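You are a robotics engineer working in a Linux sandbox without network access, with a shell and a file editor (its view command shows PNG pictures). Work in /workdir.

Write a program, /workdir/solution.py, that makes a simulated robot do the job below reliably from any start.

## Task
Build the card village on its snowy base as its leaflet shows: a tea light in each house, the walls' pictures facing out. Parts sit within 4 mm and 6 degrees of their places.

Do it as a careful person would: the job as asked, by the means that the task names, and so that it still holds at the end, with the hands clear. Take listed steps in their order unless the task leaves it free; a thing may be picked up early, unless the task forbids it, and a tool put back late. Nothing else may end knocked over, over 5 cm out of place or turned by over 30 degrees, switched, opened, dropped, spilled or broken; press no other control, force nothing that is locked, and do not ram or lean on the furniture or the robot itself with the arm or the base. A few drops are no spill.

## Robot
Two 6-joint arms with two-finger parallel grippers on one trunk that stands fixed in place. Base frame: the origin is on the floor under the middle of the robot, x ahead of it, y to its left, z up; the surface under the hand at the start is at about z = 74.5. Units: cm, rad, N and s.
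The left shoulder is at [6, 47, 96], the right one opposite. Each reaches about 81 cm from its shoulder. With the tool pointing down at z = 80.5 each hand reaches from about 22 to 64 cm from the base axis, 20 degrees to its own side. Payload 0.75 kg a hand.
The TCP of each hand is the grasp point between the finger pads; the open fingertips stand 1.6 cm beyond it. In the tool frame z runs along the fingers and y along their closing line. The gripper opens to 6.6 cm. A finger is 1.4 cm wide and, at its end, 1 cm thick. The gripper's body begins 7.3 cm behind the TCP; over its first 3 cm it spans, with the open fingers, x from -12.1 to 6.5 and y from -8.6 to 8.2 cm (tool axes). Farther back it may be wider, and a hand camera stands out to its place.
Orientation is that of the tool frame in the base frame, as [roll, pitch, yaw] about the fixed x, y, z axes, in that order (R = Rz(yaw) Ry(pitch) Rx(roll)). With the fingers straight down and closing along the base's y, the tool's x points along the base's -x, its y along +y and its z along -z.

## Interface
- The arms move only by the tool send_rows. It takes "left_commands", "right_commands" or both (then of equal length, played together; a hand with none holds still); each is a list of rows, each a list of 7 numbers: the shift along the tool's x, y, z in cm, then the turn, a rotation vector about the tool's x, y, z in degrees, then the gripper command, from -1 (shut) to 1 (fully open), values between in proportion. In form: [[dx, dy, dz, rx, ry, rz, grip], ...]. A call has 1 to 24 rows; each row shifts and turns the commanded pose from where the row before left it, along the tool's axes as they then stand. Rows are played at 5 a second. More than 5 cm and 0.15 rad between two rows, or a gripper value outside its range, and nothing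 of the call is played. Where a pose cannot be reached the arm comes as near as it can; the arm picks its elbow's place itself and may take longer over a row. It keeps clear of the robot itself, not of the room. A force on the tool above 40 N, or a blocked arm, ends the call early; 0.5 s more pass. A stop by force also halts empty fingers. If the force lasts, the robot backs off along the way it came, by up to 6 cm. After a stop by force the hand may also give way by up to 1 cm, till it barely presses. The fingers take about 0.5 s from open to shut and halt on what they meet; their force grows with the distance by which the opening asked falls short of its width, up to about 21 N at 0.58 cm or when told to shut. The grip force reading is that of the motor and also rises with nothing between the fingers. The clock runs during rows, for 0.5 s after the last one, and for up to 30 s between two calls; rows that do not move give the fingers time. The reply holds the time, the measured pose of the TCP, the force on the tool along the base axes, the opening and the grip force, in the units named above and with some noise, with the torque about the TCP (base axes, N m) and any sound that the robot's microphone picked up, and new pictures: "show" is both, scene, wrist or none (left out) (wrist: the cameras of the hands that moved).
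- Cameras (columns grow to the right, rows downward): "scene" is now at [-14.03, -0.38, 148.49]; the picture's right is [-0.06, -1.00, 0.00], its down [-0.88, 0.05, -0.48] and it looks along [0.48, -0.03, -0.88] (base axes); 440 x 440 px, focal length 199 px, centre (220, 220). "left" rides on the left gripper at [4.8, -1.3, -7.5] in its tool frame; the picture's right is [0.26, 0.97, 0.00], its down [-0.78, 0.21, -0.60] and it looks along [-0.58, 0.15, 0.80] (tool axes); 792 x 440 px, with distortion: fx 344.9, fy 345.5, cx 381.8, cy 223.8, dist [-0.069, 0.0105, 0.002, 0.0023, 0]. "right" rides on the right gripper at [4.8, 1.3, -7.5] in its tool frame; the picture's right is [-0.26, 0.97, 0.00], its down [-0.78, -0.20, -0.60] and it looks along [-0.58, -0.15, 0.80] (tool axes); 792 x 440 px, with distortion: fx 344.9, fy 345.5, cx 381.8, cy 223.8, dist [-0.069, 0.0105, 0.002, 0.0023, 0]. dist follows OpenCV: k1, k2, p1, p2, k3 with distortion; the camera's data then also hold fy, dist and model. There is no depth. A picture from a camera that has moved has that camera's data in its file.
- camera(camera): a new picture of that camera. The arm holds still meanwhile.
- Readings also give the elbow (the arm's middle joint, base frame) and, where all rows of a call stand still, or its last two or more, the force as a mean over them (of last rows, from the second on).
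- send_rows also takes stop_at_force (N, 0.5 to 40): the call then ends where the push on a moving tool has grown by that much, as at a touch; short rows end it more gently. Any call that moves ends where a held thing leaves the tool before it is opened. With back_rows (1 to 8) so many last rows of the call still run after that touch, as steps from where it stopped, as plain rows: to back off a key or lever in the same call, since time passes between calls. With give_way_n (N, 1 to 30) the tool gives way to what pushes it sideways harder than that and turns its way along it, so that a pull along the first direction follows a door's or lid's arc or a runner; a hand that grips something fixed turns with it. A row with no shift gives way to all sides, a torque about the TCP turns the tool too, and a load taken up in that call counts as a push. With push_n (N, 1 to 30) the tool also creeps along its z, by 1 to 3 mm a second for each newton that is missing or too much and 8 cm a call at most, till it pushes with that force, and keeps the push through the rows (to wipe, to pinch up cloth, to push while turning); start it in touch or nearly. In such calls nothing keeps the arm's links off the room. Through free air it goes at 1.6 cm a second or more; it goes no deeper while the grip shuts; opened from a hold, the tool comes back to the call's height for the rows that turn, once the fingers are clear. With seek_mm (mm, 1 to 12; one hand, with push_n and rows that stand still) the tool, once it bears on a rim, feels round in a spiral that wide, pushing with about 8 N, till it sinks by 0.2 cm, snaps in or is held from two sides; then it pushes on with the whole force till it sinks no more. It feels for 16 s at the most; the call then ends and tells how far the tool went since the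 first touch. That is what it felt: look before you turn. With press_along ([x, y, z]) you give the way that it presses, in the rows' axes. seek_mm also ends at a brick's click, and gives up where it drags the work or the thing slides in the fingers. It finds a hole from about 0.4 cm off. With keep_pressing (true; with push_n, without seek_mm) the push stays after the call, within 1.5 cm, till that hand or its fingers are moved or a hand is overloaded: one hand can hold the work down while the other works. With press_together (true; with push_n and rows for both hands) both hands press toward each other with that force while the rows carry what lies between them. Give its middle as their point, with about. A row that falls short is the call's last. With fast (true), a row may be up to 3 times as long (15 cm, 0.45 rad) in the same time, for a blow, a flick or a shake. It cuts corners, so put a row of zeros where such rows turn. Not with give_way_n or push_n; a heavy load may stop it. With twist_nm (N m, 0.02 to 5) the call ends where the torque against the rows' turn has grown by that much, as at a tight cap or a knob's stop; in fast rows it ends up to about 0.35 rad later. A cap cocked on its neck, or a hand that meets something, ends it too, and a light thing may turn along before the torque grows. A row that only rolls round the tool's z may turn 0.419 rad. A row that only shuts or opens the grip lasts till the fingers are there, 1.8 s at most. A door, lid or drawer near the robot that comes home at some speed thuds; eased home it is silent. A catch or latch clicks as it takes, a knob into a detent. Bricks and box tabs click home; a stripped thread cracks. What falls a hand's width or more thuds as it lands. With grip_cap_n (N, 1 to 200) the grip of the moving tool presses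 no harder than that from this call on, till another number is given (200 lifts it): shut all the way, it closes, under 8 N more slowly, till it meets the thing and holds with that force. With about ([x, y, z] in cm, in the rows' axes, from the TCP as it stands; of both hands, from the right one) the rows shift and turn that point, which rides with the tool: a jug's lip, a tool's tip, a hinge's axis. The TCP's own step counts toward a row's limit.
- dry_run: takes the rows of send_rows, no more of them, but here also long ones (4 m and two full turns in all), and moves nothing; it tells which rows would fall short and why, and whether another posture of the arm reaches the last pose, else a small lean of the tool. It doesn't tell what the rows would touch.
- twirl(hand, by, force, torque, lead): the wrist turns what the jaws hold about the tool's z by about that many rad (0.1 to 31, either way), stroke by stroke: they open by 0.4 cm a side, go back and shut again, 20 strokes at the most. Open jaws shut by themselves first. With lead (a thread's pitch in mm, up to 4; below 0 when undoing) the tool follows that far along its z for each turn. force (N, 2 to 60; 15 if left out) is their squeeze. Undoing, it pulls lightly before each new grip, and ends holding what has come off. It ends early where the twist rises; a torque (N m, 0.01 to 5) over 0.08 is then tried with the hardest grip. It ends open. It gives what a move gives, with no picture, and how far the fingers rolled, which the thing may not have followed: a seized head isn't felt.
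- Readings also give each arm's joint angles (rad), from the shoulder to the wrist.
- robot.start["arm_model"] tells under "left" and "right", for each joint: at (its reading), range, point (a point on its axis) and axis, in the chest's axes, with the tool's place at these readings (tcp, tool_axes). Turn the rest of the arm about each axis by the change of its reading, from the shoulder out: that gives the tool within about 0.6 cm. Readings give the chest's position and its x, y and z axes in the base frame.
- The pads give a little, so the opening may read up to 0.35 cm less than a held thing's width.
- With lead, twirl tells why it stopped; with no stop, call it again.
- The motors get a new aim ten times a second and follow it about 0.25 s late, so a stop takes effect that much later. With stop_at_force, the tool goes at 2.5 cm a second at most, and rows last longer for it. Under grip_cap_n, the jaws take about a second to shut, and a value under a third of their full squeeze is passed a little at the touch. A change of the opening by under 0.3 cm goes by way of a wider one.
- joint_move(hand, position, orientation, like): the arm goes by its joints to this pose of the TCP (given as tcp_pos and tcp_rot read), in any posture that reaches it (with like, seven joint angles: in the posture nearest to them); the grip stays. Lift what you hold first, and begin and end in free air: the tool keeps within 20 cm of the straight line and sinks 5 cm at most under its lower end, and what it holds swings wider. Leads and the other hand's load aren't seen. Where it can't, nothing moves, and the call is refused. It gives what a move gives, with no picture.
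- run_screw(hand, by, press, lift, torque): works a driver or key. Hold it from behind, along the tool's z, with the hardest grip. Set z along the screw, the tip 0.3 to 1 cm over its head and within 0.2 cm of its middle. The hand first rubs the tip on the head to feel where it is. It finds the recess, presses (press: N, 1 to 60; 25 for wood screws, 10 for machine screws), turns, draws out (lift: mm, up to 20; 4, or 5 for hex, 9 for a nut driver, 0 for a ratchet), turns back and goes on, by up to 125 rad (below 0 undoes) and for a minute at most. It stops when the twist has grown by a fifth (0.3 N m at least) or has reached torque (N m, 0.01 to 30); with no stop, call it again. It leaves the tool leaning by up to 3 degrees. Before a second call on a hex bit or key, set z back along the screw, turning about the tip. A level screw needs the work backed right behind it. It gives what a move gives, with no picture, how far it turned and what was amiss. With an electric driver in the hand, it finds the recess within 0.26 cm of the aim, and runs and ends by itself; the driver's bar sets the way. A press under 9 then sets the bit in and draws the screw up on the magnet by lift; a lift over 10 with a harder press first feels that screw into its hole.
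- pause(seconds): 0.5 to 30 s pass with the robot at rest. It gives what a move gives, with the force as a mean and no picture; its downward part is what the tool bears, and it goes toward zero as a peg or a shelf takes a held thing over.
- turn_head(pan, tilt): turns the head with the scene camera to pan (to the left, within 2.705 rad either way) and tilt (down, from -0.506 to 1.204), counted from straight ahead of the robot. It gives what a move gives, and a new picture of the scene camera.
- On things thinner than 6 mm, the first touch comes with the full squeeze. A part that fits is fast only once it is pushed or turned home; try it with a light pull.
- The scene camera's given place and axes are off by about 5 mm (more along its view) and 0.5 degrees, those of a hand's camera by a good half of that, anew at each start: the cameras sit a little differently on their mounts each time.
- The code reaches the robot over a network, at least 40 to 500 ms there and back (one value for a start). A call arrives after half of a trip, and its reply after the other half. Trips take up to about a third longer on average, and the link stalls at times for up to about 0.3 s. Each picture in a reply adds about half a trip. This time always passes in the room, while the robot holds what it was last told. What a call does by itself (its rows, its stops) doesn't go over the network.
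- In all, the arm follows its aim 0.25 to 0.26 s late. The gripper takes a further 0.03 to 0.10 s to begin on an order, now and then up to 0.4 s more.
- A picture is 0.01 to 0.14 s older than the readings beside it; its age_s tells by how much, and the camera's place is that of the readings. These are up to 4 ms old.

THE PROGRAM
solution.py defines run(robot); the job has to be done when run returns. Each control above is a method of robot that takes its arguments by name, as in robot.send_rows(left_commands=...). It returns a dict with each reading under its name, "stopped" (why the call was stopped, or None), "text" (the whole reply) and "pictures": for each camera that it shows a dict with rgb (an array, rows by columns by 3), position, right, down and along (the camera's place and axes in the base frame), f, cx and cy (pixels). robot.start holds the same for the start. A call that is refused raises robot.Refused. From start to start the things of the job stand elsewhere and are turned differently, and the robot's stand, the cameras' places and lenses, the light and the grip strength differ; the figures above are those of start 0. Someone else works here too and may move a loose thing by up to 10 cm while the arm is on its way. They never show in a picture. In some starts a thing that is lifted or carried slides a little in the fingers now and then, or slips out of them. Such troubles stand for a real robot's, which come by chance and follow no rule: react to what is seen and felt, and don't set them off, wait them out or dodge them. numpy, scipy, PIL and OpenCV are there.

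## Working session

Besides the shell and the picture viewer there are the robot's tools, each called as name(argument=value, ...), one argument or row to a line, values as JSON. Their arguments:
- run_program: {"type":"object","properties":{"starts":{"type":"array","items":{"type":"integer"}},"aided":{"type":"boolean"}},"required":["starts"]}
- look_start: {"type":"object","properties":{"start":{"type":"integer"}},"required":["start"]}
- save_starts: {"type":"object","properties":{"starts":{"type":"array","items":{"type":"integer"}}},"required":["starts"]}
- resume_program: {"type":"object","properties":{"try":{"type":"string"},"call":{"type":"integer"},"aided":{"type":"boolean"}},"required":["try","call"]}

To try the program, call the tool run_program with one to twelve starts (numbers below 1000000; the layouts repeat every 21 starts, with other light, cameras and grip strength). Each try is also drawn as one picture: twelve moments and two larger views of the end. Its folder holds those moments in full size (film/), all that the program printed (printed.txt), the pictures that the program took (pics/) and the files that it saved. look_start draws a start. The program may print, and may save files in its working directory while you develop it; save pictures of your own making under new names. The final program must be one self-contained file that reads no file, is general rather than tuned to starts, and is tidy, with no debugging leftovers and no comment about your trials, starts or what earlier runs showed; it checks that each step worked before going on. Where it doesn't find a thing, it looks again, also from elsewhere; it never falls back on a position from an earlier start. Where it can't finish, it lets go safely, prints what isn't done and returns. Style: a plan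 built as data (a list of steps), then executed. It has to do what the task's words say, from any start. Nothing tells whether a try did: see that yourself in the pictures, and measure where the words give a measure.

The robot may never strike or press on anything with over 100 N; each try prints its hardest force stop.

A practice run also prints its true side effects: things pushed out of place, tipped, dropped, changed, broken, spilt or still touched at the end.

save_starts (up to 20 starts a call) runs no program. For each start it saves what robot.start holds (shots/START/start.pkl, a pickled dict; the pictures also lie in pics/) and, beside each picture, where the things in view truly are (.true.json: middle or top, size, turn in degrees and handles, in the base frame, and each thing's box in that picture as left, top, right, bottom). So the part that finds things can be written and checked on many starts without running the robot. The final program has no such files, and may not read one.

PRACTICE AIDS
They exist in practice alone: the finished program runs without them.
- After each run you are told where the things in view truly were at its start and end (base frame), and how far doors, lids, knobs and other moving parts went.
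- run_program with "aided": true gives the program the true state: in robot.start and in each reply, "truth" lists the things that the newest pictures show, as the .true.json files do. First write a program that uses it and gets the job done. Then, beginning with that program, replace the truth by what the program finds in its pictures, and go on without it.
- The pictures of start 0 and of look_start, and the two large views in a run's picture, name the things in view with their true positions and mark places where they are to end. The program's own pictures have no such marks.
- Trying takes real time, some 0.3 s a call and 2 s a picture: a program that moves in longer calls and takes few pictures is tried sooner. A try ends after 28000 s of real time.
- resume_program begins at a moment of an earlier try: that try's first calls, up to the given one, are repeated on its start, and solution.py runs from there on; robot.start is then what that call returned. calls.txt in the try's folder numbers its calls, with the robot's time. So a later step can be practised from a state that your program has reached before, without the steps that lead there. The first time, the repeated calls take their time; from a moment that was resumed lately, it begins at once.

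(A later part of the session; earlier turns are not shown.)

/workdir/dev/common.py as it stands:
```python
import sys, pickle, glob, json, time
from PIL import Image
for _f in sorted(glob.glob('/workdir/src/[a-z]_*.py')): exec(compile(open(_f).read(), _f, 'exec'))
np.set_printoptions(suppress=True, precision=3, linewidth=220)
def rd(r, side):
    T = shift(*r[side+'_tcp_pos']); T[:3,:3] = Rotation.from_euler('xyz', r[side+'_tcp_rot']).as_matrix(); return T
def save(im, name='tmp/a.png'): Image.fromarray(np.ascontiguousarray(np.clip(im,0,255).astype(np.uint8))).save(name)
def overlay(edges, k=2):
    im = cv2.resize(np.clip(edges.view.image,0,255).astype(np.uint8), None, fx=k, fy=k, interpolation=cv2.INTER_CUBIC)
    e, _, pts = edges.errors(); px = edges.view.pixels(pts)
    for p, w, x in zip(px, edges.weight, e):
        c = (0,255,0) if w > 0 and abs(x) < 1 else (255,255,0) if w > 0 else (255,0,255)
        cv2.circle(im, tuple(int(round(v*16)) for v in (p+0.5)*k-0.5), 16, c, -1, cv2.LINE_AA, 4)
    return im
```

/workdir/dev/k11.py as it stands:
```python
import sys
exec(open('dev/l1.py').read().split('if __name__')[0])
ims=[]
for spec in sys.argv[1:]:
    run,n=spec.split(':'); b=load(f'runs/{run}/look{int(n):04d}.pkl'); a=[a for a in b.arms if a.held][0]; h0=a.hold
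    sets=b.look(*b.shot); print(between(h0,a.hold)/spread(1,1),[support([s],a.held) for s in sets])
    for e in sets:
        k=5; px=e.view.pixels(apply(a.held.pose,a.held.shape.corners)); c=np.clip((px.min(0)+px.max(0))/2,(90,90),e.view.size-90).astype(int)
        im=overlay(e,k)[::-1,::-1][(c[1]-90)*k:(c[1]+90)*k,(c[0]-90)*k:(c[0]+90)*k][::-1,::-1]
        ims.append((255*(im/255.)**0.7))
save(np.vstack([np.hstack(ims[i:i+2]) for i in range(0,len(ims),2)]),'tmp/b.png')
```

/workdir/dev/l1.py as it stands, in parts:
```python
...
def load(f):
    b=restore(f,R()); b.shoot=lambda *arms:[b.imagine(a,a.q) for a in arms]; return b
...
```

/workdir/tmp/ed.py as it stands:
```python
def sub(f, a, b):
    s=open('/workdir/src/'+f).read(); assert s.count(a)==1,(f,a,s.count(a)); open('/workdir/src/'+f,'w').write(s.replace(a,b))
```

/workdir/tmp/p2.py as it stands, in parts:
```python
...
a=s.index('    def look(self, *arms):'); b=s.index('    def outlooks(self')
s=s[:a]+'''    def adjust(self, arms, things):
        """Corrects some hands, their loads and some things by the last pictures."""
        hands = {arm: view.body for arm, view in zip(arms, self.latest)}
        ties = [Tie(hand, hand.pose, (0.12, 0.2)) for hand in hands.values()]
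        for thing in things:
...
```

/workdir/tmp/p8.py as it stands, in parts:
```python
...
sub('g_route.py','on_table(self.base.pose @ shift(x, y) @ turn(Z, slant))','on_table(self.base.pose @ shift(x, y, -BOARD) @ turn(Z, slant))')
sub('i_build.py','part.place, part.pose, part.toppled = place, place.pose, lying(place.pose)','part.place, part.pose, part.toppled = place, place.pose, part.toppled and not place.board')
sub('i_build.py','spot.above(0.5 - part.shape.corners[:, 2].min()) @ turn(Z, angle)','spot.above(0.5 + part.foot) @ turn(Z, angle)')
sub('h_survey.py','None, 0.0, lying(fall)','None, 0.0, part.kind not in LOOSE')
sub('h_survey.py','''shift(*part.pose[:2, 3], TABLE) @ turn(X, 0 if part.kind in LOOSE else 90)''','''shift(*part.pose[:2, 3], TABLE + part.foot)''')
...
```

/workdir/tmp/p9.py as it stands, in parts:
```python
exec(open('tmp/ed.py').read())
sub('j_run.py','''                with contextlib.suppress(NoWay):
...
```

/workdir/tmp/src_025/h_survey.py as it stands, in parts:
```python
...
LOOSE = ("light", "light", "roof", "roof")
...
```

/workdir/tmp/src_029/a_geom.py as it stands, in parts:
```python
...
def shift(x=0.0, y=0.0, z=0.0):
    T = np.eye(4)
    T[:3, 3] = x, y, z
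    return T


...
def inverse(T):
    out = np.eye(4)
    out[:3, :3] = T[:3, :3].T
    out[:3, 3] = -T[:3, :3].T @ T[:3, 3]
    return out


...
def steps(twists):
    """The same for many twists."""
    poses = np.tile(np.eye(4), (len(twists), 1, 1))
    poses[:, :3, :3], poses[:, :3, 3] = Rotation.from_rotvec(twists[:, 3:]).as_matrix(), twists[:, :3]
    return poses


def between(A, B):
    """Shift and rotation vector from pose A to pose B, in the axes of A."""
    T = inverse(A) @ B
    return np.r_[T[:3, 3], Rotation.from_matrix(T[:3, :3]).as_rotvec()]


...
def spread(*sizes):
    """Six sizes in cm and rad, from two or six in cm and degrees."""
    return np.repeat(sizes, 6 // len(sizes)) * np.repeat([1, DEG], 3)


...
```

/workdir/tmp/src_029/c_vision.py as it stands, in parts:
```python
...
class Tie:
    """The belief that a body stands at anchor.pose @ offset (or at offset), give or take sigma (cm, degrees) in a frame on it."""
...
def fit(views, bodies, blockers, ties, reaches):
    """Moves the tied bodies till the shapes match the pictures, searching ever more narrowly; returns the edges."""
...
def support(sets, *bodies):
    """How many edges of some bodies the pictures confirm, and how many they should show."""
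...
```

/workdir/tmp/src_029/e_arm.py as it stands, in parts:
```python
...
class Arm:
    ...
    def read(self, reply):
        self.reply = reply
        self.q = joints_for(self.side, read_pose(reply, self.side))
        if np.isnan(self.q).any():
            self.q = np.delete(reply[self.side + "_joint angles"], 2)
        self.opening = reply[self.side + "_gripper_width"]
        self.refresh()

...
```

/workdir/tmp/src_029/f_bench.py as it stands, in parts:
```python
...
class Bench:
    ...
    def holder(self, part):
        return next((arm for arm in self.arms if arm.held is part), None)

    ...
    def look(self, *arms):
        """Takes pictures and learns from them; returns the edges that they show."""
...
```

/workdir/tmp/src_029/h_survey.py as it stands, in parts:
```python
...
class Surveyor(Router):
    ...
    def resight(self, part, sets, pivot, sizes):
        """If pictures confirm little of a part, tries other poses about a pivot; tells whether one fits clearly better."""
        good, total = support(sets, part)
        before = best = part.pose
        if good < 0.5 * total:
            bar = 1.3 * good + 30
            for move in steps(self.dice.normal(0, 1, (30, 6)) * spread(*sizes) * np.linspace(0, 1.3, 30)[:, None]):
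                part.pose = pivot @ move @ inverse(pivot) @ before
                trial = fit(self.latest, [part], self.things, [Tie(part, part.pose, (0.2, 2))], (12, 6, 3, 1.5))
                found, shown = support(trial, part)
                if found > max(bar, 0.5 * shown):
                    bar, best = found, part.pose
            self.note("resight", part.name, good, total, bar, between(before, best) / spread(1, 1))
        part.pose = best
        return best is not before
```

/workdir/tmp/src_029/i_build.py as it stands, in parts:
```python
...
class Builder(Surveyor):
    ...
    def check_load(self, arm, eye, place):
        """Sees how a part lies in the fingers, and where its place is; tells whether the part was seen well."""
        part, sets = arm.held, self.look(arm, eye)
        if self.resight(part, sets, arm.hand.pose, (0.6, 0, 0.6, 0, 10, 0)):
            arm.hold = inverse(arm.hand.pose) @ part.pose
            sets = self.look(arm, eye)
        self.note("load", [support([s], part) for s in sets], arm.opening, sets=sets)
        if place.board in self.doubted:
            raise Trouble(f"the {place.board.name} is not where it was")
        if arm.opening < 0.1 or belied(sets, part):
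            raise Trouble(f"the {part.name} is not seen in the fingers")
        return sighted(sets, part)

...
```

```bash
cd /workdir && cat src/b_shapes.py; ls runs | tail -15
```

```text
# ---------------------------------------------------------------- what the things look like

RED, BLUE, FIR, MINT = (165, 38, 34), (75, 135, 175), (38, 108, 60), (145, 178, 148)
WHITE, CREAM, FLAME, BRICK = (220, 220, 218), (225, 218, 198), (215, 170, 75), (115, 52, 42)
WOOD, GRAVEL, RING, KRAFT = (175, 145, 102), (150, 135, 112), (175, 160, 135), (170, 140, 100)
CUT, STAR, SHADE = (165, 155, 135), (190, 150, 35), (85, 60, 35)
PAINT = {"red": RED, "blue": BLUE}

BOARD = 1.4             # thickness of the base and of the rack
CARD = 0.3              # thickness of a card
TAB = 0.8               # length of the tab under a card
TAB_WIDTH = {"door": 4.0, "gable": 2.8, "window": 3.4, "short": 3.0, "tall": 5.4}
PLOTS = {"red": (-4.9, 1.2), "blue": (4.9, 1.2)}
LAWNS = {"red": (-12.6, -2.2), "blue": (12.6, -2.2)}
RACK_ROWS = {-3.1: (-22.05, "red window, short, blue window, red door, short, red window"),
             3.1: (-19.95, "blue door, tall, red gable, blue window, blue gable, tall")}
RACK_PITCH = 8.4
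LOOSE = ("light", "light", "roof", "roof")      # the parts that are not in the rack
WALL_OFFSET = 2.95      # from the middle of a plot to its slots
WALL_SIDES = (("door", 0), ("window", 90), ("gable", 180), ("window", 270))
EAVES = {"red": 5.0, "blue": 7.0}
GABLE = 3.15            # height of a gable above the eaves
RIDGE = 4.06            # height of a roof's ridge above its lower edges
LEAN = 5.6              # how far (degrees) a card can lean in a slot of the base; positive toward its picture
OPEN = 6.6              # the gripper's full opening


def rectangle(x, y, half_x, half_y):
    return np.array([(x - half_x, y - half_y), (x + half_x, y - half_y),
                     (x + half_x, y + half_y), (x - half_x, y + half_y)])


def circle(x, y, radius, count=48, arc=360):
    angles = np.linspace(0, arc * DEG, count, endpoint=arc < 360)
    return np.c_[x + radius * np.cos(angles), y + radius * np.sin(angles)]


def mirrored(right_half):
    """The whole outline of a shape that is symmetric about x = 0."""
    half = np.array(right_half, float)
    return np.vstack([half, half[half[:, 0] > 0][::-1] * (-1, 1)])


def flat(points, z=0.0):
    return np.c_[points, np.full(len(points), z)]


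def box(xs, ys, zs):
    return np.array(list(itertools.product(xs, ys, zs)), float)


class Shape:
    """A thing's coloured edges and patches, the triangles that hide what lies behind, and its bulk."""

    def __init__(self):
        self.edges = np.zeros((0, 16))      # point, tangent, face normal, colours inside and outside, whether it is faint
        self.patches = np.zeros((0, 10))    # point, normal, colour, whether it is present
        self.triangles = np.zeros((0, 3, 3))
        self.hulls = []
        self.hides_itself = False

    def line(self, frame, corners, inside, outside=None, closed=True, gap=0.3):
        """Edges in the plane z = 0 of a frame, seen from +z, with the inside to their left."""
        corners = np.asarray(corners, float)
        ends = np.roll(corners, -1, 0)
        for a, b in list(zip(corners, ends))[:None if closed else -1]:
            count = max(1, round(np.linalg.norm(b - a) / gap))
            points = apply(frame, flat(a + (b - a) * (np.arange(count)[:, None] + 0.5) / count))
            rest = np.r_[frame[:3, :2] @ unit(b - a), frame[:3, 2], inside, outside or (np.nan,) * 3, False]
            self.edges = np.vstack([self.edges, np.c_[points, np.tile(rest, (count, 1))]])

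    def paint(self, frame, points, colour, present=True):
        """Spots, seen from +z, that have a colour or must not have it."""
        rest = np.r_[frame[:3, 2], colour, present]
        self.patches = np.vstack([self.patches, np.c_[apply(frame, flat(points)), np.tile(rest, (len(points), 1))]])

    def sheet(self, frame, corners, thickness=CARD):
        """A convex plate below the plane z = 0 of a frame."""
        p = apply(frame, flat(corners, -thickness / 2))
        self.triangles = np.vstack([self.triangles, [(p[0], p[i], p[i + 1]) for i in range(1, len(p) - 1)]])
        self.hulls.append(ConvexHull(apply(frame, np.vstack([flat(corners), flat(corners, -thickness)]))))

    def block(self, corners):
        self.hulls.append(ConvexHull(corners))
        self.triangles = np.vstack([self.triangles, corners[self.hulls[-1].simplices]])

    def corners(self):
        return np.vstack([hull.points[hull.vertices] for hull in self.hulls])

    def bounds(self):
        return self.corners.min(0)[:, None], self.corners.max(0)[:, None]

    def dots(self):
        """Points all over the surface."""
        points = []
        for a, b, c in np.vstack([hull.points[hull.simplices] for hull in self.hulls]):
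            count = int(max(np.linalg.norm([a - b, b - c, c - a], axis=1)) / 0.4) + 1
            i, j = np.triu_indices(count + 1)
            points.append(a + np.outer(i, b - a) / count + np.outer(j - i, c - a) / count)
        points = np.vstack([self.corners] + points)
        pitch = max(0.7, np.ptp(points, axis=0).max() / 25)
        return points[np.unique(np.floor(points / pitch), axis=0, return_index=True)[1]]

    def planes(self):
        """The bounding planes of each hull, as many for each."""
        sets = [np.unique(hull.equations.round(5), axis=0) for hull in self.hulls]
        return np.array([np.resize(planes, (max(map(len, sets)), 4)) for planes in sets], np.float32)

    def gap(self, pose, points):
        """The least distance between the shape, standing at a pose, and some points."""
        back = inverse(pose)
        local = (back[:3, :3] @ points.T + back[:3, 3:]).astype(np.float32)
        low, high = self.bounds
        local = local[:, ((local > low - 4) & (local < high + 4)).all(0)]
        return float((self.planes[..., :3] @ local + self.planes[..., 3:]).max(1).min(initial=4.0))


def base_shape():
    """Base frame: z = 0 on its top, x toward the blue plot, the paths on the side of -y."""
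    shape, top = Shape(), np.eye(4)
    shape.line(top, rectangle(0, 0, 16, 5.75), WHITE, WOOD, gap=0.6)
    shape.paint(top, box((-15, -10, 0, 10, 15), (-4.9, 1.5, 4.7), [0])[:, :2], WHITE)
    for colour, (x, y) in PLOTS.items():
        for kind, side in WALL_SIDES:
            frame = shift(x, y) @ turn(Z, side)
            shape.line(frame, [(-3.1, -3.5), (3.1, -3.5)], PAINT[colour], WHITE, False)
            shape.line(frame, rectangle(0, -WALL_OFFSET, TAB_WIDTH[kind] / 2 + 0.16, 0.285)[::-1], PAINT[colour], WHITE)
        for side in (-1, 1):
            shape.line(top, [(x + 1.1 * side, -4 - 1.6 * side), (x + 1.1 * side, -4 + 1.6 * side)], GRAVEL, WHITE, False)
        shape.line(shift(x, y, 0.4), circle(0, 0, 2.35), RING)
        shape.line(top, circle(*LAWNS[colour], 2.305), MINT, WHITE)
        shape.paint(top, np.vstack([rectangle(x, y, 2.7, 2.7), circle(x, y, 1.2, 6)]), PAINT[colour])
        shape.paint(top, rectangle(*LAWNS[colour], 1.0, 1.2), MINT)
    shape.block(box((-16, 16), (-5.75, 5.75), (-BOARD, 0)))
    return shape


@functools.lru_cache(None)
def rack_shape(empty_slots=()):
    """Rack frame: z = 0 on its top, x along its rows, the cards' pictures on the side of -y."""
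    shape = Shape()
    for x, y, kind in empty_slots:
        shape.line(np.eye(4), rectangle(x, y, TAB_WIDTH[kind] / 2 + 0.08, 0.17)[::-1], WOOD, SHADE)
    shape.block(box((-25.9, 25.9), (-5.1, 5.1), (-BOARD, 0)))
    return shape


def card_outline(kind, colour):
    if kind == "short":
        return mirrored([(1.2, -TAB), (1.5, 0.35 - TAB), (1.5, 0), (2.7, 0), (2.7, 0.25), (1.62, 2.2), (2.25, 2.2), (1.25, 4.2),
                         (1.75, 4.2), (0.78, 6.0), (0.45, 6.0), (0.18, 5.4), (0.18, 3.0)])
    if kind == "tall":
        return mirrored([(0, 3.0), (0.18, 3.0), (0.18, 0.6), (0.45, 0), (2.7, 0), (2.7, 0.25), (1.72, 2.2), (2.3, 2.2),
                         (1.32, 4.2), (1.8, 4.2), (0.9, 6.0), (1.3, 6.0), (0.65, 7.6), (0.9, 7.6), (0, 9.2)])
    tab, eaves = TAB_WIDTH[kind] / 2, EAVES[colour]
    top = [(2.75, 0), (2.75, eaves)] if kind == "window" else [(3.1, 0), (3.1, eaves + 0.05), (0, eaves + GABLE)]
    return mirrored([(tab - 0.3, -TAB), (tab, 0.35 - TAB), (tab, 0)] + top)


def card_shape(kind, colour):
    """Card frame: x along the card, z up from its shoulders, the picture on the side of -y."""
    shape, outline = Shape(), card_outline(kind, colour)
    front = turn(X, 90) @ shift(z=CARD / 2)
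    paint = PAINT.get(colour, FIR)
    plain = {"door": [(-2.2, 1.2), (2.2, 1.2), (-2.1, 3.2), (2.1, 3.2), (0, EAVES.get(colour, 0) + 0.6)],
             "gable": [(-1.6, 1.4), (1.6, 1.4), (0, 2.4), (-1.6, 3.6), (1.6, 3.6)],
             "window": [(-1.4, 0.7), (1.4, 0.7), (0, 1.0), (0, 3.7)],
             "short": [(-1.2, 1.0), (1.2, 1.0), (0, 1.6), (-0.8, 3), (0.8, 3)],
             "tall": [(-1.2, 1.4), (1.2, 1.4), (0, 3.6), (0, 4.8), (0, 6.2)]}[kind]
    for face, tone in ((front, paint), (turn(Z, 180) @ front, KRAFT if colour else FIR)):
        shape.line(face, outline, tone)
        if tone != KRAFT:
            shape.paint(face, plain, tone)
            shape.paint(face, outline + 0.7 * unit(outline - outline.mean(0)), tone, False)
    shape.edges[(shape.edges[:, 2] > 7.5) & (kind == "tall"), 9:12] = STAR
    for a, b in zip(outline, np.roll(outline, -1, 0)):
        length, slope = np.linalg.norm(b - a), np.arctan2(*(b - a)[::-1]) / DEG
        if length > 1.5 and min(abs(a[0]), abs(b[0])) != 0.18:
            for side in (0, 180):
                strip = turn(X, 90) @ shift(*(a + b) / 2) @ turn(Z, slope) @ turn(X, 90) @ turn(Z, side)
                shape.line(strip, [(-length / 2, -CARD / 2), (length / 2, -CARD / 2)], CUT, closed=False, gap=0.45)
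    shape.edges[:, 15] = bool(colour) & (shape.edges[:, 1] > 0)     # a wall's back looks like its cut edges
    if kind == "window":
        rows = (2.55,) if colour == "red" else (2.15, 5.15)
    else:
        rows = (5.15,) if (kind, colour) == ("door", "blue") else ()
    for x, z in itertools.product((-1.4, 1.4), rows):
        shape.line(front, rectangle(x, z, 0.8, 0.95)[::-1], paint, WHITE)
    if kind == "door":
        arch = np.vstack([(1.2, 0.1), circle(0, 2.35, 1.2, 13, 180), (-1.2, 0.1)])
        shape.line(front, arch[::-1], paint, WHITE, False)
    if kind == "gable":
        shape.line(front, circle(0, EAVES[colour] + 0.25, 0.95, 24)[::-1], paint, WHITE)
    upper = outline[outline[:, 1] >= 0]
    shape.sheet(front, upper[ConvexHull(upper).vertices])
    if kind != "tall":
        shape.sheet(front, rectangle(0, -TAB / 2, TAB_WIDTH[kind] / 2, TAB / 2))
    return shape


def roof_shape():
    """Roof frame: z = 0 under its lower edges, the ridge along y."""
    shape, length = Shape(), 3.83 * np.sqrt(2)
    shape.hides_itself = True
    for side in (0, 180):
        slope = turn(Z, side) @ shift(z=RIDGE) @ turn(Y, 45)
        shape.line(slope, rectangle(length / 2, 0, length / 2, 3.8), WHITE, closed=False)
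        shape.sheet(slope, rectangle(length / 2, 0, length / 2, 3.8))
        shape.paint(slope, box((2, 4.5), (-3, 0, 3), [0])[:, :2], WHITE)
        shape.paint(slope, box([0.5], (-3, 3), [0])[:, :2], WHITE)
        shape.paint(turn(Z, side), [(5.2, -2.5), (5.2, 2.5), (-2.8, 5.2), (2.8, 5.2)], WHITE, False)
    for side, foot in ((0, RIDGE), (90, RIDGE - 0.8), (180, RIDGE), (270, RIDGE - 0.8)):
        wall = turn(Z, side) @ turn(X, 90) @ shift(z=0.8)
        shape.line(wall, [(-0.8, 5.6), (-0.8, RIDGE - 0.8), (0, foot), (0.8, RIDGE - 0.8), (0.8, 5.6)], BRICK, closed=False)
        shape.paint(wall, [(0, 4.4), (0, 5.2)], BRICK)
    shape.block(box((-0.8, 0.8), (-0.8, 0.8), (3.3, 6.1)))
    return shape


def light_shape():
    """Tea light frame: z = 0 under the middle of its body."""
    shape, top = Shape(), shift(z=1.7)
    shape.line(top, circle(0, 0, 1.9), CREAM)
    shape.paint(top, circle(0, 0, 1.3, 10), CREAM)
    shape.paint(shift(z=2.5), [(0, 0)], FLAME)
    shape.paint(np.eye(4), circle(0, 0, 3.4, 10), CREAM, False)
    shape.sheet(top, circle(0, 0, 1.9, 10), 1.7)
    shape.block(box((-0.35, 0.35), (-0.35, 0.35), (1.7, 3.6)))
    return shape


@functools.lru_cache(None)
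def part_shape(kind, colour):
    return roof_shape() if kind == "roof" else light_shape() if kind == "light" else card_shape(kind, colour)


@functools.lru_cache(None)
def hand_shape(side, opening):
    """Tool frame: two fingers, their rail, the camera, a bracket and the wrist."""
    shape = Shape()
    for way in (-1, 1):
        cuts = ((1.6, 0.68, (0, 0.45)), (-5.4, 2.7, (0.4, 2.3)), (-7.0, 2.7, (0.5, 2.3)))
        shape.block(np.vstack([box((-x, x), way * (opening / 2 + np.array(ys)), [z]) for z, x, ys in cuts]))
        shape.block(box((-2.8, 2.8), way * (opening / 2 + np.array([2.0, 4.5])), (-7.0, -5.1)))
    half = max(7.9, 5.4 + opening / 2)
    shape.block(box((-2.8, 2.8), (-half, half), (-10.5, -7.0)))
    shape.hulls.append(ConvexHull(mount(side)[:3, 3] + box((-1.3, 1.8), (-1.3, 1.3), (-2.5, 0.6))))
    shape.block(box((-12.4, -2), (-2.6, 2.6), (-14, -8.8)))
    shape.block(box((-4.5, 4.5), (-4.5, 4.5), (-24, -10.5)))
    return shape


def forearm_shape():
    """In the frame of the fourth joint, from the wrist back past the elbow."""
    shape = Shape()
    shape.block(box((-4, 4), (-4.5, 4.5), (-FOREARM - 4, 0)))
    return shape
028_start151
028_start154
028_start157
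028_start158
028_start164
029_start173
029_start174
029_start175
029_start176
029_start178
029_start183
029_start184
029_start186
029_start187
029_start20
```

```bash
cd /workdir && grep -n -E "^(45[5-9]|46[0-9]|47[0-9]|49[0-9]|50[0-5]|53[0-9]|54[0-5]) " runs/029_start174/notes.txt | grep -v leans | cut -c1-170; ls runs/029_start174 | grep -E "look0(45|46|47|49|50|53)"; python dev/k11.py 029_start174:460 029_start174:469
```

```text
295:460 resight blue window 38 89 79.40 [0.00 0.00 0.00 0.00 0.00 0.00]
296:460 load [9 23] [29 66] 0.17
297:460 hover [-0.06 0.20 -0.50 0.12 1.06 -0.24] hold [-0.05 0.00 0.04 0.01 1.13 -0.00]
298:461 way [-0.02 0.09 -0.35 0.05 0.09 -0.22] 0.22
299:462 way [-0.05 0.14 -0.23 0.34 0.10 -0.25] 0.22
301:463 resight blue window 34 69 74.20 [0.00 0.00 0.00 0.00 0.00 0.00]
302:463 load [10 23] [24 46] 0.17
303:464 way [-0.09 0.21 0.50 0.39 0.46 -0.18] 0.51
304:465 settled [-0.03 0.04 1.22 -0.12 0.16 -0.26]
305:466 plunged [-0.05 0.14 1.20 0.05 0.22 -0.16] 0.89
306:467 sunk [-0.15 0.58 1.17 0.63 0.29 -0.20] 0.89
307:468 wriggled [-0.15 0.84 1.15 0.68 0.47 -0.61] 0.71
309:469 resight blue window 13 69 46.90 [0.00 0.00 0.00 0.00 0.00 0.00]
310:469 load [3 32] [10 37] 0.27
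311:472 TROUBLE the blue window is not seen in the fingers
320:496 resight blue window 60 228 108.00 [0.00 0.00 0.00 0.00 0.00 0.00]
321:496 load [4 40] [56 188] 0.19
322:496 hover [-0.41 0.45 0.32 0.70 3.25 -0.03] hold [-0.35 -0.02 0.19 -0.02 3.49 0.02]
323:497 way [0.16 0.63 0.78 1.13 -0.34 -0.09] 0.57
324:499 settled [0.23 0.54 2.00 1.26 -0.74 -0.14]
325:500 plunged [0.23 0.33 1.97 0.97 -0.52 -0.26] 1.98
327:502 resight blue window 62 228 128 [-0.09 0.01 -1.90 0.62 1.25 -0.24]
329:503 load [8 40] [147 187] 0.22
349:536 resight blue window 30 64 69.00 [0.00 0.00 0.00 0.00 0.00 0.00]
350:536 load [16 23] [14 41] 0.20
351:536 hover [0.11 0.08 -0.33 -0.10 0.27 -0.04] hold [0.02 0.01 0.54 0.05 0.81 -0.01]
352:537 way [0.13 -0.06 -0.49 -0.19 -0.14 0.02] 0.20
353:540 way [0.12 -0.02 -0.39 -0.07 -0.24 -0.01] 0.11
355:541 load [9 19] [41 49] 0.20
356:542 way [0.03 -0.07 -0.29 -0.02 -0.20 0.17] 0.07
357:545 settled [0.11 -0.07 0.92 -0.08 -0.09 0.06]
look0450.pkl
look0460.pkl
look0463.pkl
look0469.pkl
look0496.pkl
look0502.pkl
look0503.pkl
look0509.pkl
look0536.pkl
[-0.06  0.   -0.08  0.01  1.32 -0.  ] [(np.int64(9), np.int64(23)), (np.int64(29), np.int64(66))]
[ 0.01 -0.01  0.18 -0.    0.94  0.  ] [(np.int64(3), np.int64(32)), (np.int64(10), np.int64(37))]
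```

View /workdir/tmp/b.png

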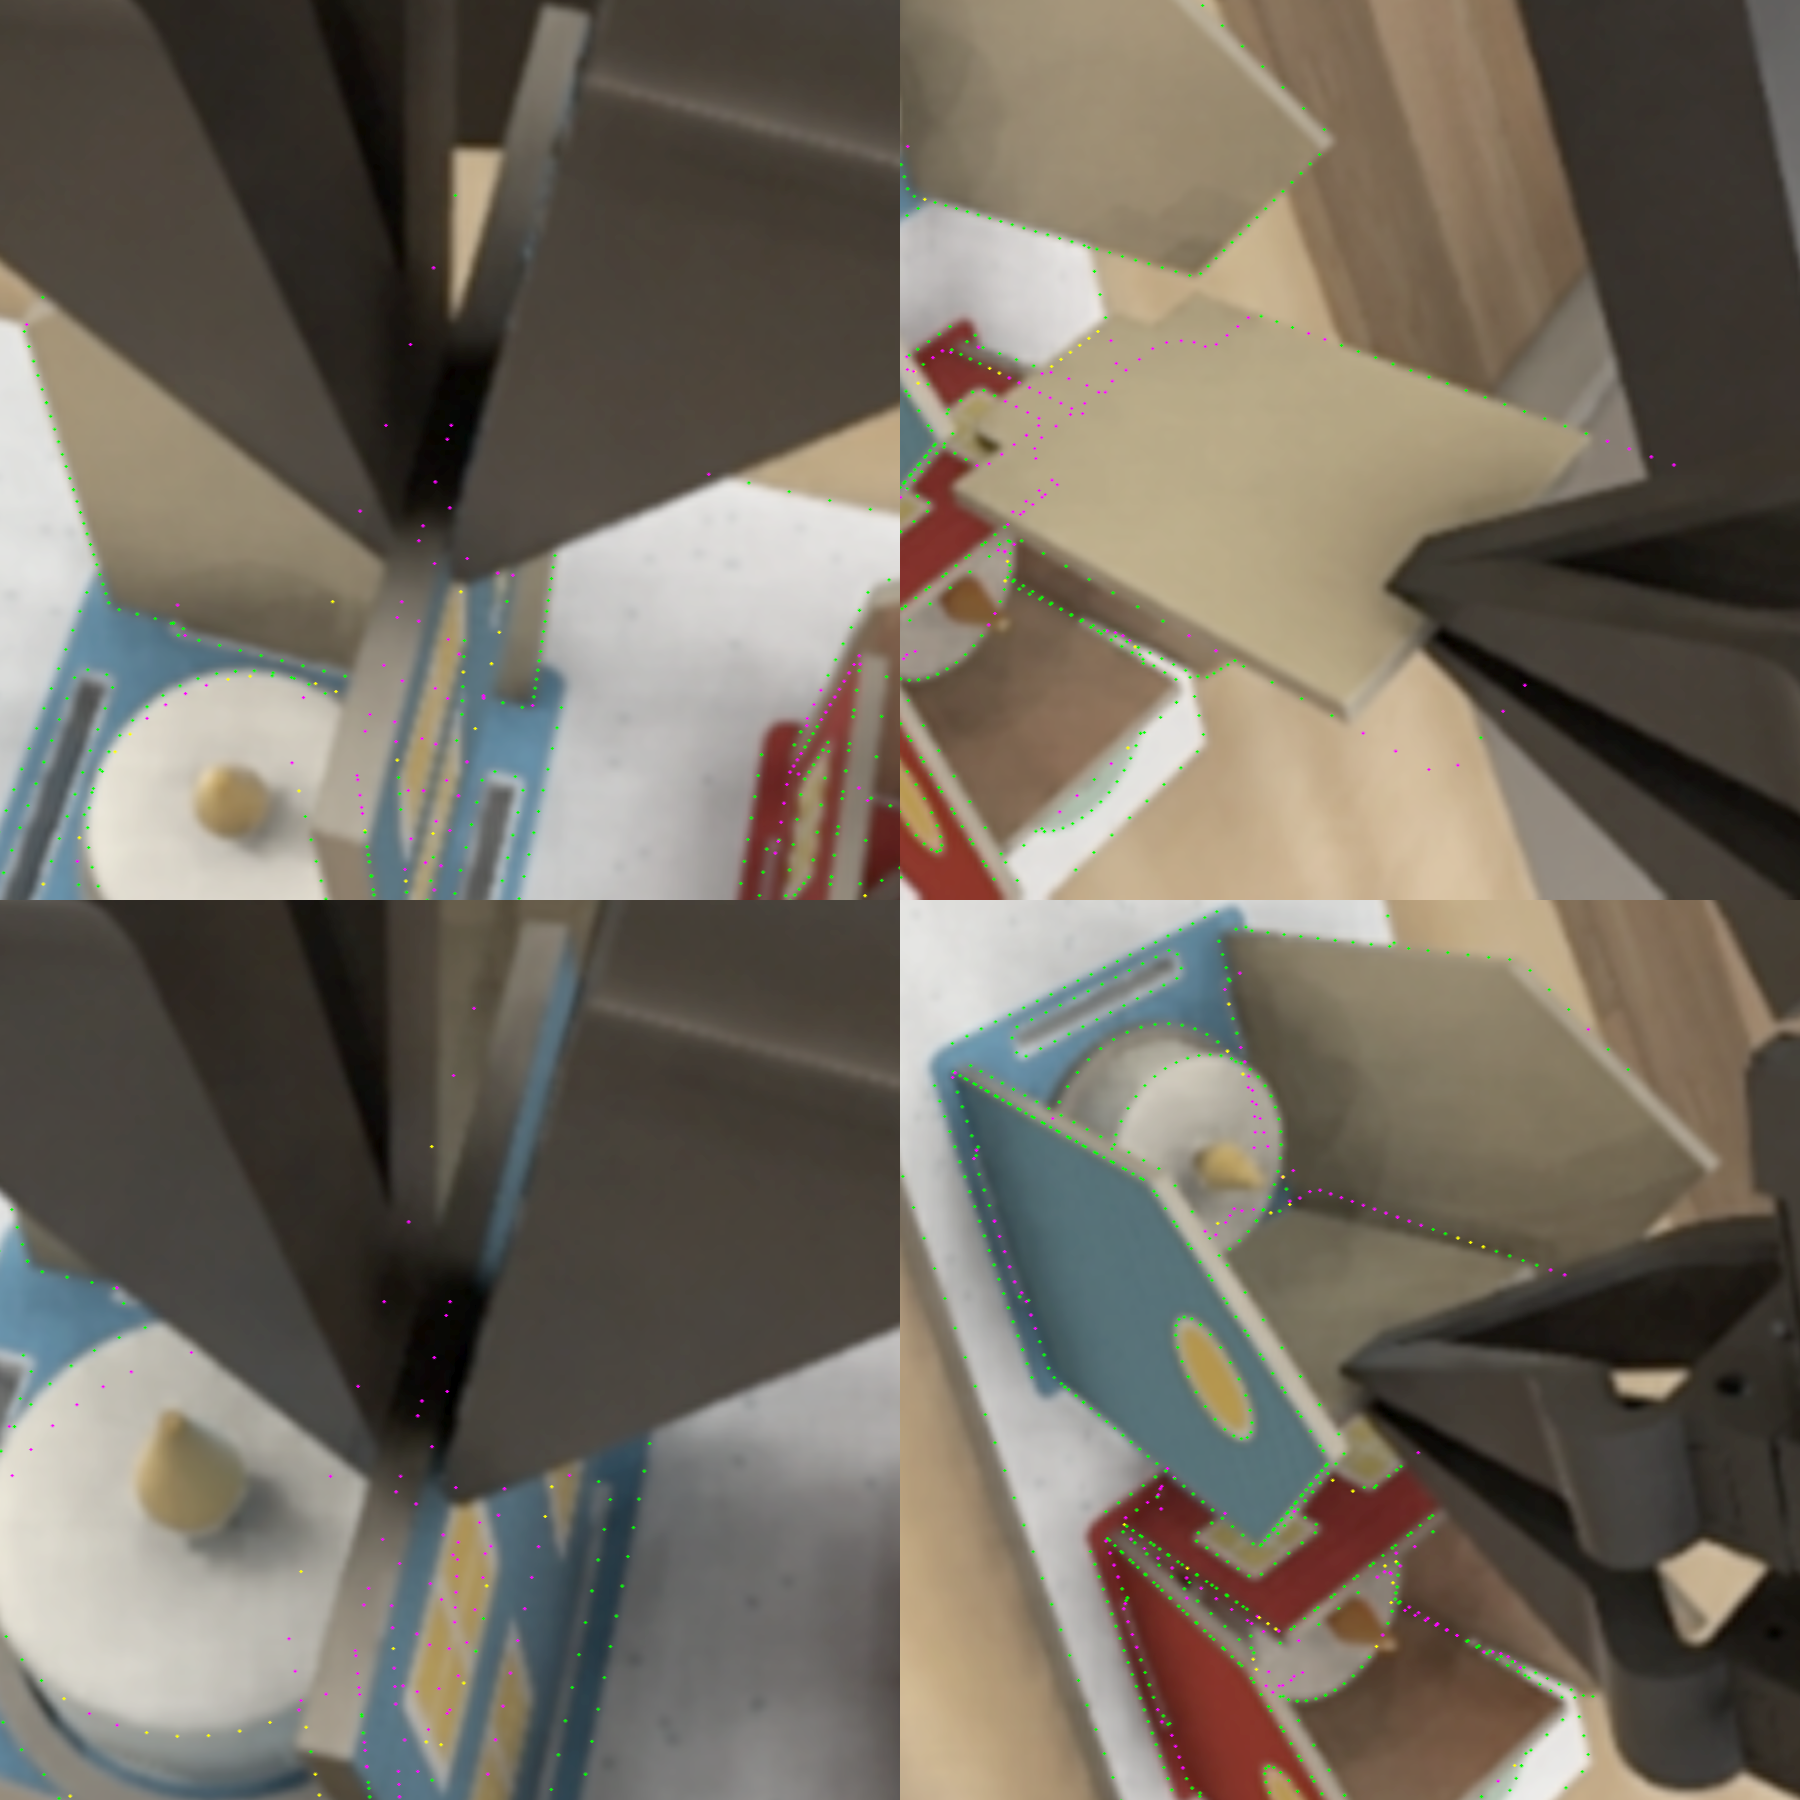

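```bash
cd /workdir && sed -n 283,297p runs/029_start174/notes.txt | cut -c1-200; cat dev/l1.py; cat > dev/k13.py <<'EOF'
import sys
exec(open('dev/l1.py').read().split('if __name__')[0])
for spec in sys.argv[1:]:
    run,n=spec.split(':'); b=load(f'runs/{run}/look{int(n):04d}.pkl'); a=[a for a in b.arms if a.held][0]; h0=a.hold; part=a.held
    sets=b.look(*b.shot); print(spec,part.name,[tuple(map(int,support([s],part))) for s in sets])
    before=part.pose
    for dz in np.arange(-2,2.1,0.5):
        part.pose=before@shift(z=dz)
        trial = fit(b.latest, [part], b.things, [Tie(part, part.pose, (0.2, 2))], (12, 6, 3, 1.5))
        print('   ',dz,[tuple(map(int,support([s],part))) for s in trial],between(before,part.pose)/spread(1,1))
EOF
python dev/k13.py 029_start174:460 029_start174:463 029_start174:469 029_start174:496 029_start174:536 029_start178:422
```

```text
439 leans red-window:-0.0? red-door:5.5 red-window:0.5 blue-door:5.5 red-gable:5.4 blue-gable:5.4
439 load [37 41] [152 177] 0.21
439 in [-0.05 0.01 -0.01 -0.35 0.47 -0.11]
439 down [-0.05 0.01 -0.01 -0.35 0.47 -0.11] 0.20
442 leans red-window:-0.0? red-door:5.5 red-window:0.5 blue-door:5.5 red-gable:5.4 blue-gable:5.4
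442 placed [228 243] [0.00 0.00 -0.02 2.61 -0.04 0.03]
442 LEG blue window left [-0.00 0.00 -6.60 0.00 5.00 0.00]
450 leans red-window:-0.0? red-door:5.5 red-window:0.5 blue-door:5.5 red-gable:5.4 blue-gable:5.4
450 before blue window [10 24] 3.60
452 shut 0.17 [-0.02 0.03 0.12 -0.11 0.19 0.11]
453 lifted [0.04 -0.04 -0.17 0.05 -0.36 0.03] 0.29
460 leans red-window:-0.0? red-door:5.5 red-window:0.2 blue-door:5.5 red-gable:5.5 blue-gable:5.5
460 resight blue window 38 89 79.40 [0.00 0.00 0.00 0.00 0.00 0.00]
460 load [9 23] [29 66] 0.17
460 hover [-0.06 0.20 -0.50 0.12 1.06 -0.24] hold [-0.05 0.00 0.04 0.01 1.13 -0.00]
exec(open('dev/common.py').read()); exec(open('dev/harness.py').read())
class R: n=0
Bench.note=lambda *a,**k: None
def load(f):
    b=restore(f,R()); b.shoot=lambda *arms:[b.imagine(a,a.q) for a in arms]; return b
def label(b,p):
    o=p.place.offset; h='r' if o[0,3]<0 else 'b'
    return h+p.kind[0]+('' if p.kind!='window' else 'i' if abs(o[0,3])<4 else 'o')
if __name__=='__main__':
  run=sys.argv[1]
  for f in sorted(glob.glob(f'runs/{run}/look*.pkl')):
    n=int(f[-8:-4])
    if not int(sys.argv[2])<=n<=int(sys.argv[3]): continue
    b=load(f); b.look(*b.shot); out=[]
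    for p in b.riders(b.base)[1:]:
        if not p.place.slot: continue
        res=[]
        for lean in (-5.7,0,5.7):
            p.pose=p.place.pose@turn(X,lean)
            sets,_=fit(b.latest,[p],b.things,[Tie(p,p.pose,(0.08,0.04,0.03,0.6,0.2,0.3))],(3,1.5))
            w=sum((e.weight*(abs(e.errors()[0])<1)).sum() for e in sets)
            res.append((w,between(p.place.pose,p.pose)[3]/DEG))
        p.pose=p.place.pose
        k=int(np.argmax([r[0] for r in res])); s=sorted(r[0] for r in res)
        if s[2]>8: out.append(f"{label(b,p)}:{'-0+'[k]}{abs(res[k][1]):.1f}({s[2]:.0f}/{s[1]:.0f})")
    print(n,''.join(a.side[0] for a in b.shot),*out,flush=True)
029_start174:460 blue window [(9, 23), (29, 66)]
    -2.0 [(16, 18), (27, 69)] [ 0.    0.   -1.78 -0.35  0.89 -0.05]
    -1.5 [(11, 17), (58, 67)] [ 0.   -0.   -1.28 -0.07 -0.02  0.06]
    -1.0 [(11, 17), (57, 67)] [-0.    0.   -1.21 -0.01 -0.06  0.17]
    -0.5 [(8, 15), (18, 66)] [-0.01  0.02 -0.61  0.43 -1.18  0.54]
    0.0 [(6, 18), (29, 66)] [-0.01 -0.02 -0.01  0.11 -0.06 -0.37]
    0.5 [(7, 25), (24, 65)] [-0.    0.    0.51  0.02  0.08 -0.02]
    1.0 [(8, 27), (24, 62)] [ 0.    0.02  1.02  0.25 -0.2   0.21]
    1.5 [(10, 31), (22, 60)] [0.   0.01 1.56 0.17 0.12 0.01]
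    2.0 [(8, 31), (22, 59)] [-0.01  0.01  1.94  0.26 -0.11  0.11]
029_start174:463 blue window [(10, 23), (24, 46)]
    -2.0 [(12, 18), (26, 43)] [ 0.02  0.02 -1.9  -0.4   1.2  -0.02]
    -1.5 [(10, 17), (41, 43)] [ 0.01  0.01 -1.28 -0.02 -0.1   0.03]
    -1.0 [(11, 17), (42, 43)] [ 0.01  0.01 -1.19  0.01 -0.19  0.11]
    -0.5 [(7, 17), (28, 44)] [ 0.02  0.01 -0.6   0.16 -0.32  0.  ]
    0.0 [(10, 23), (23, 46)] [ 0.01  0.   -0.01  0.05  0.02 -0.14]
    0.5 [(6, 23), (18, 46)] [ 0.02  0.02  0.48  0.17 -0.16  0.14]
    1.0 [(10, 29), (19, 46)] [ 0.05  0.05  1.09  0.35 -0.52  0.5 ]
    1.5 [(11, 31), (13, 45)] [ 0.02  0.03  1.58  0.18 -0.19  0.21]
    2.0 [(7, 31), (18, 44)] [-0.01  0.01  1.95  0.28  0.19  0.01]
029_start174:469 blue window [(3, 32), (10, 37)]
    -2.0 [(2, 25), (5, 24)] [ 0.09 -0.17 -1.94 -1.45  0.32  0.  ]
    -1.5 [(10, 23), (9, 26)] [ 0.06 -0.23 -1.44 -1.64 -0.1  -1.39]
    -1.0 [(11, 21), (10, 31)] [ 0.02 -0.22 -0.96 -1.54 -0.53 -0.54]
    -0.5 [(7, 21), (13, 35)] [-0.02 -0.3  -0.5  -1.84 -1.32 -0.47]
    0.0 [(8, 22), (11, 36)] [-0.08 -0.25 -0.05 -1.35 -1.02  0.44]
    0.5 [(5, 35), (12, 36)] [ 0.05 -0.02  0.47  0.62  0.89 -0.93]
    1.0 [(6, 40), (9, 38)] [ 0.09  0.    1.   -0.04  0.46  0.34]
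    1.5 [(5, 40), (9, 36)] [ 0.02 -0.08  1.49 -0.18  0.47 -0.54]
    2.0 [(4, 41), (8, 36)] [-0.03 -0.08  2.01 -0.04 -0.07  0.18]
029_start174:496 blue window [(4, 40), (56, 188)]
    -2.0 [(11, 27), (153, 204)] [ 0.17 -0.27 -2.13 -2.49 -1.63  0.73]
    -1.5 [(10, 27), (150, 204)] [ 0.16 -0.26 -2.11 -2.29 -1.48  0.67]
    -1.0 [(8, 35), (72, 197)] [ 0.1  -0.16 -1.1  -0.85 -0.56  0.4 ]
    -0.5 [(7, 36), (60, 193)] [ 0.13 -0.2  -0.5  -0.67 -0.46 -0.1 ]
    0.0 [(4, 39), (56, 187)] [ 0.12 -0.21  0.05 -1.19 -0.39 -0.06]
    0.5 [(7, 41), (70, 163)] [ 0.11 -0.22  0.82 -1.72 -0.63 -0.29]
    1.0 [(7, 41), (80, 163)] [ 0.13 -0.2   0.91 -1.84 -1.47  0.09]
    1.5 [(5, 39), (52, 153)] [ 0.06 -0.1   1.42 -0.35 -0.23 -0.04]
    2.0 [(5, 39), (51, 138)] [ 0.08 -0.11  1.82 -0.37 -0.62 -0.04]
029_start174:536 blue window [(16, 23), (14, 41)]
    -2.0 [(9, 21), (21, 54)] [ 0.03 -0.09 -2.13 -0.85 -0.38 -0.11]
    -1.5 [(14, 22), (24, 52)] [ 0.01 -0.05 -1.32 -0.4  -0.16  0.03]
    -1.0 [(15, 22), (24, 51)] [ 0.01 -0.04 -1.31 -0.19 -0.14  0.3 ]
    -0.5 [(18, 23), (34, 43)] [ 0.01 -0.01 -0.61 -0.02 -0.21  0.02]
    0.0 [(16, 23), (13, 41)] [ 0.01  0.02  0.01  0.22 -0.25 -0.31]
    0.5 [(11, 23), (13, 40)] [-0.    0.05  0.46  0.51 -0.02 -0.21]
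    1.0 [(5, 23), (10, 38)] [-0.01  0.07  0.95  0.86  0.08 -0.1 ]
    1.5 [(4, 23), (8, 36)] [-0.01  0.1   1.44  1.16  0.01  0.09]
    2.0 [(2, 23), (7, 35)] [-0.01  0.13  1.97  1.4  -0.14  0.22]
029_start178:422 red window [(3, 12), (0, 18)]
    -2.0 [(1, 9), (0, 10)] [ 0.    0.   -2.   -0.01  0.   -0.  ]
    -1.5 [(2, 10), (0, 10)] [-0.   -0.   -1.5   0.01 -0.    0.  ]
    -1.0 [(3, 10), (0, 12)] [-0.   -0.07 -0.99  0.58  0.04  0.22]
    -0.5 [(7, 12), (0, 13)] [ 0.03 -0.01 -0.49  0.34  0.15 -0.06]
    0.0 [(7, 11), (0, 18)] [-0.03  0.02 -0.01 -0.14 -0.38 -0.1 ]
    0.5 [(2, 12), (0, 20)] [-0.    0.07  0.49 -0.62 -0.06 -0.23]
    1.0 [(1, 14), (0, 28)] [-0.04  0.18  0.98  0.58 -0.24  0.08]
    1.5 [(1, 13), (2, 29)] [-0.08  0.22  1.48  0.36 -0.39 -0.  ]
    2.0 [(4, 16), (2, 28)] [-0.02  0.02  1.98 -0.24 -0.    0.14]
```

```bash
cd /workdir && python - <<'EOF'
import re,glob,collections
rows=[]
for f in sorted(glob.glob('runs/029*/notes.txt')):
    name=''
    for l in open(f):
        w=l.split()
        if len(w)>1 and w[1]=='LEG': name=' '.join(w[2:4])
        if len(w)>1 and w[1]=='load':
            p=re.findall(r'\[(\d+) (\d+)\]',l); g=sum(int(a) for a,b in p); t=sum(int(b) for a,b in p)
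            rows.append((f[5:-10],int(w[0]),name,g,t))
import numpy as np
r=np.array([g/max(t,1) for *_,g,t in rows]); print(len(r),np.histogram(r,np.arange(0,1.01,0.1))[0])
print(collections.Counter(n.replace(' left','').replace(' right','') for _,_,n,g,t in rows if g<0.7*t))
open('tmp/low.txt','w').write(' '.join(f'{a}:{b}' for a,b,n,g,t in rows if g<0.7*t and 'roof' not in n and 'light' not in n))
EOF
wc -w tmp/low.txt; grep -n "def clasp" -A14 src/e_arm.py
```

```text
458 [  0   3   2   3  11  28  91 110 142  68]
Counter({'tall': 34, 'red window': 29, 'short': 24, 'blue window': 22, 'roof': 18, 'red gable': 5, 'light': 3, 'red door': 2, 'blue gable': 1})
117 tmp/low.txt
52:    def clasp(self, hand=None):
53-        """What is known of how the load lies in the fingers, or in a hand seen for them. A card lies flat between the pads."""
54-        hold, sigma, frame = self.hold, (0.3, 0.1, 0.3, 1.5, 3, 1.5), np.eye(4)
55-        if self.opening < 2 * CARD and self.held.kind not in LOOSE:
56-            hold = spin(np.cross(hold[:3, 1], Y * np.sign(hold[1, 1]))) @ hold
57-            hold = shift(y=-hold[1, 3]) @ hold
58-            sigma, frame = (0.3, 0.03, 0.3, 0.15, 3, 0.1), inverse(hold)
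59-        return Tie(self.held, hold if hand else self.hand.pose @ hold, sigma, hand, frame)
60-
61-    def footing(self, errors):
62-        """How the whole arm is displaced in the room."""
63-        return shift(*shoulder(self.side)) @ step(errors[6:12]) @ shift(*-shoulder(self.side))
64-
65-    def frames(self, q):
66-        return self.trim @ self.footing(self.errors) @ np.array(chain(self.side, q + self.errors[:6]))
```

```bash
cd /workdir && cat > /tmp/e.py <<'EOF'
exec(open('tmp/ed.py').read())
sub('h_survey.py','''        """If pictures confirm little of a part, tries other poses about a pivot; tells whether one fits clearly better."""
        good, total = support(sets, part)
        before = best = part.pose
        if good < 0.5 * total:
            bar = 1.3 * good + 30
            for move in steps(self.dice.normal(0, 1, (30, 6)) * spread(*sizes) * np.linspace(0, 1.3, 30)[:, None]):
''','''        """If pictures confirm too little of a part, tries other poses about a pivot; tells whether one fits clearly better."""
        good, total = support(sets, part)
        before = best = part.pose
        bar, share = 1.3 * good + 30, 0.5
        draws = self.dice.normal(0, 1, (30, 6)) * np.linspace(0, 1.3, 30)[:, None]
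        if self.holder(part):       # a part that slides straight up or down still shows its sides where they were
            bar, share = min(bar, good + max(14, 0.4 * (total - good))), 0.7
            draws = np.vstack([np.outer(np.linspace(-3.5, 3.5, 8), np.eye(6)[2]), draws])
        if good < share * total:
            for move in steps(draws * spread(*sizes)):
''')
sub('i_build.py','''        if self.resight(part, sets, arm.hand.pose, (0.6, 0, 0.6, 0, 10, 0)):
''','''        pivot = shift(*(arm.hand.pose - part.pose)[:3, 3]) @ part.pose if part.kind not in LOOSE else arm.hand.pose
        if self.resight(part, sets, pivot, (0.6, 0, 0.6, 0, 10, 0)):
''')
EOF
python /tmp/e.py; cat > dev/k14.py <<'EOF'
import sys
exec(open('dev/l1.py').read().split('if __name__')[0])
for spec in sys.argv[1:]:
    run,n=spec.split(':')
    try: b=load(f'runs/{run}/look{int(n):04d}.pkl')
    except FileNotFoundError: print(spec,'nofile'); continue
    a=[a for a in b.arms if a.held][0]; part=a.held
    sets=b.look(*b.shot); s0=tuple(map(int,support(sets,part))); before=part.pose
    pivot = shift(*(a.hand.pose - part.pose)[:3, 3]) @ part.pose if part.kind not in LOOSE else a.hand.pose
    if b.resight(part,sets,pivot,(0.6,0,0.6,0,10,0)):
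        a.hold=inverse(a.hand.pose)@part.pose; sets=b.look(*b.shot)
        print('HIT',spec,part.name,s0,tuple(map(int,support(sets,part))),between(before,part.pose)/spread(1,1),flush=True)
    else: print('no',spec,part.name,s0,flush=True)
EOF
export OMP_NUM_THREADS=1 OPENBLAS_NUM_THREADS=1; time (cat tmp/low.txt | xargs -n 59 -P 2 python dev/k14.py > tmp/k14.txt 2>&1); grep -v "^no" tmp/k14.txt; grep -c "^no" tmp/k14.txt
```

```text
HIT 029_start174:460 blue window (38, 89) (71, 84) [-0.    0.   -1.25 -0.02 -0.06  0.  ]
HIT 029_start174:463 blue window (34, 69) (51, 60) [ 0.02  0.01 -1.26  0.02 -0.2  -0.  ]
HIT 029_start174:496 blue window (60, 228) (139, 234) [ 0.05 -0.04 -2.18 -0.11 -0.27  0.06]
HIT 029_start174:503 blue window (155, 227) (156, 226) [ 0.04  0.   -0.   -0.08 -0.17  0.05]
HIT 029_start174:536 blue window (30, 64) (53, 66) [ 0.02 -0.01 -0.62 -0.05 -0.25  0.01]
HIT 029_start186:859 tall (107, 170) (108, 170) [-0.   -0.    0.01  0.01 -0.07  0.01]
111
real	5m15.209s
user	10m11.764s
sys	0m1.119s
```

```bash
cd /workdir && grep -E "^(40[5-9]|41[0-9]|42[0-9]) " runs/029_start178/notes.txt | grep -v leans | cut -c1-170; ls runs/029_start178 | grep -E "look04[012]"; python dev/k11.py 029_start178:422
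```

```text
406 shut 0.19 [-0.10 -0.09 -0.07 -0.14 0.19 0.30]
407 lifted [-0.01 0.02 -0.33 0.02 -0.13 0.05] 0.33
414 load [4 11] [33 53] 0.19
414 hover [0.11 0.06 -0.27 0.15 -0.95 0.18] hold [-0.00 0.03 -0.01 0.03 -1.37 -0.01]
415 way [0.00 0.09 -0.13 0.27 -0.13 0.17] 0.12
416 way [0.04 0.15 -0.16 0.29 -0.11 0.06] 0.09
418 load [8 12] [25 40] 0.19
419 way [0.07 0.07 -0.25 0.11 0.01 0.14] 0.11
419 settled [0.07 0.07 1.00 0.11 0.01 0.14]
420 plunged [-0.10 -0.05 0.59 -0.29 0.02 0.15] 0.35
421 sunk [-0.02 -0.03 -0.03 -0.80 0.21 0.27] 0.07
422 resight red window 3 30 33.90 [0.00 0.00 0.00 0.00 0.00 0.00]
422 load [3 12] [0 18] 0.19
425 TROUBLE the red window is not seen in the fingers
look0414.pkl
look0418.pkl
look0422.pkl
[ 0.03 -0.01 -0.   -0.02  0.07  0.01] [(np.int64(3), np.int64(12)), (np.int64(0), np.int64(18))]
```

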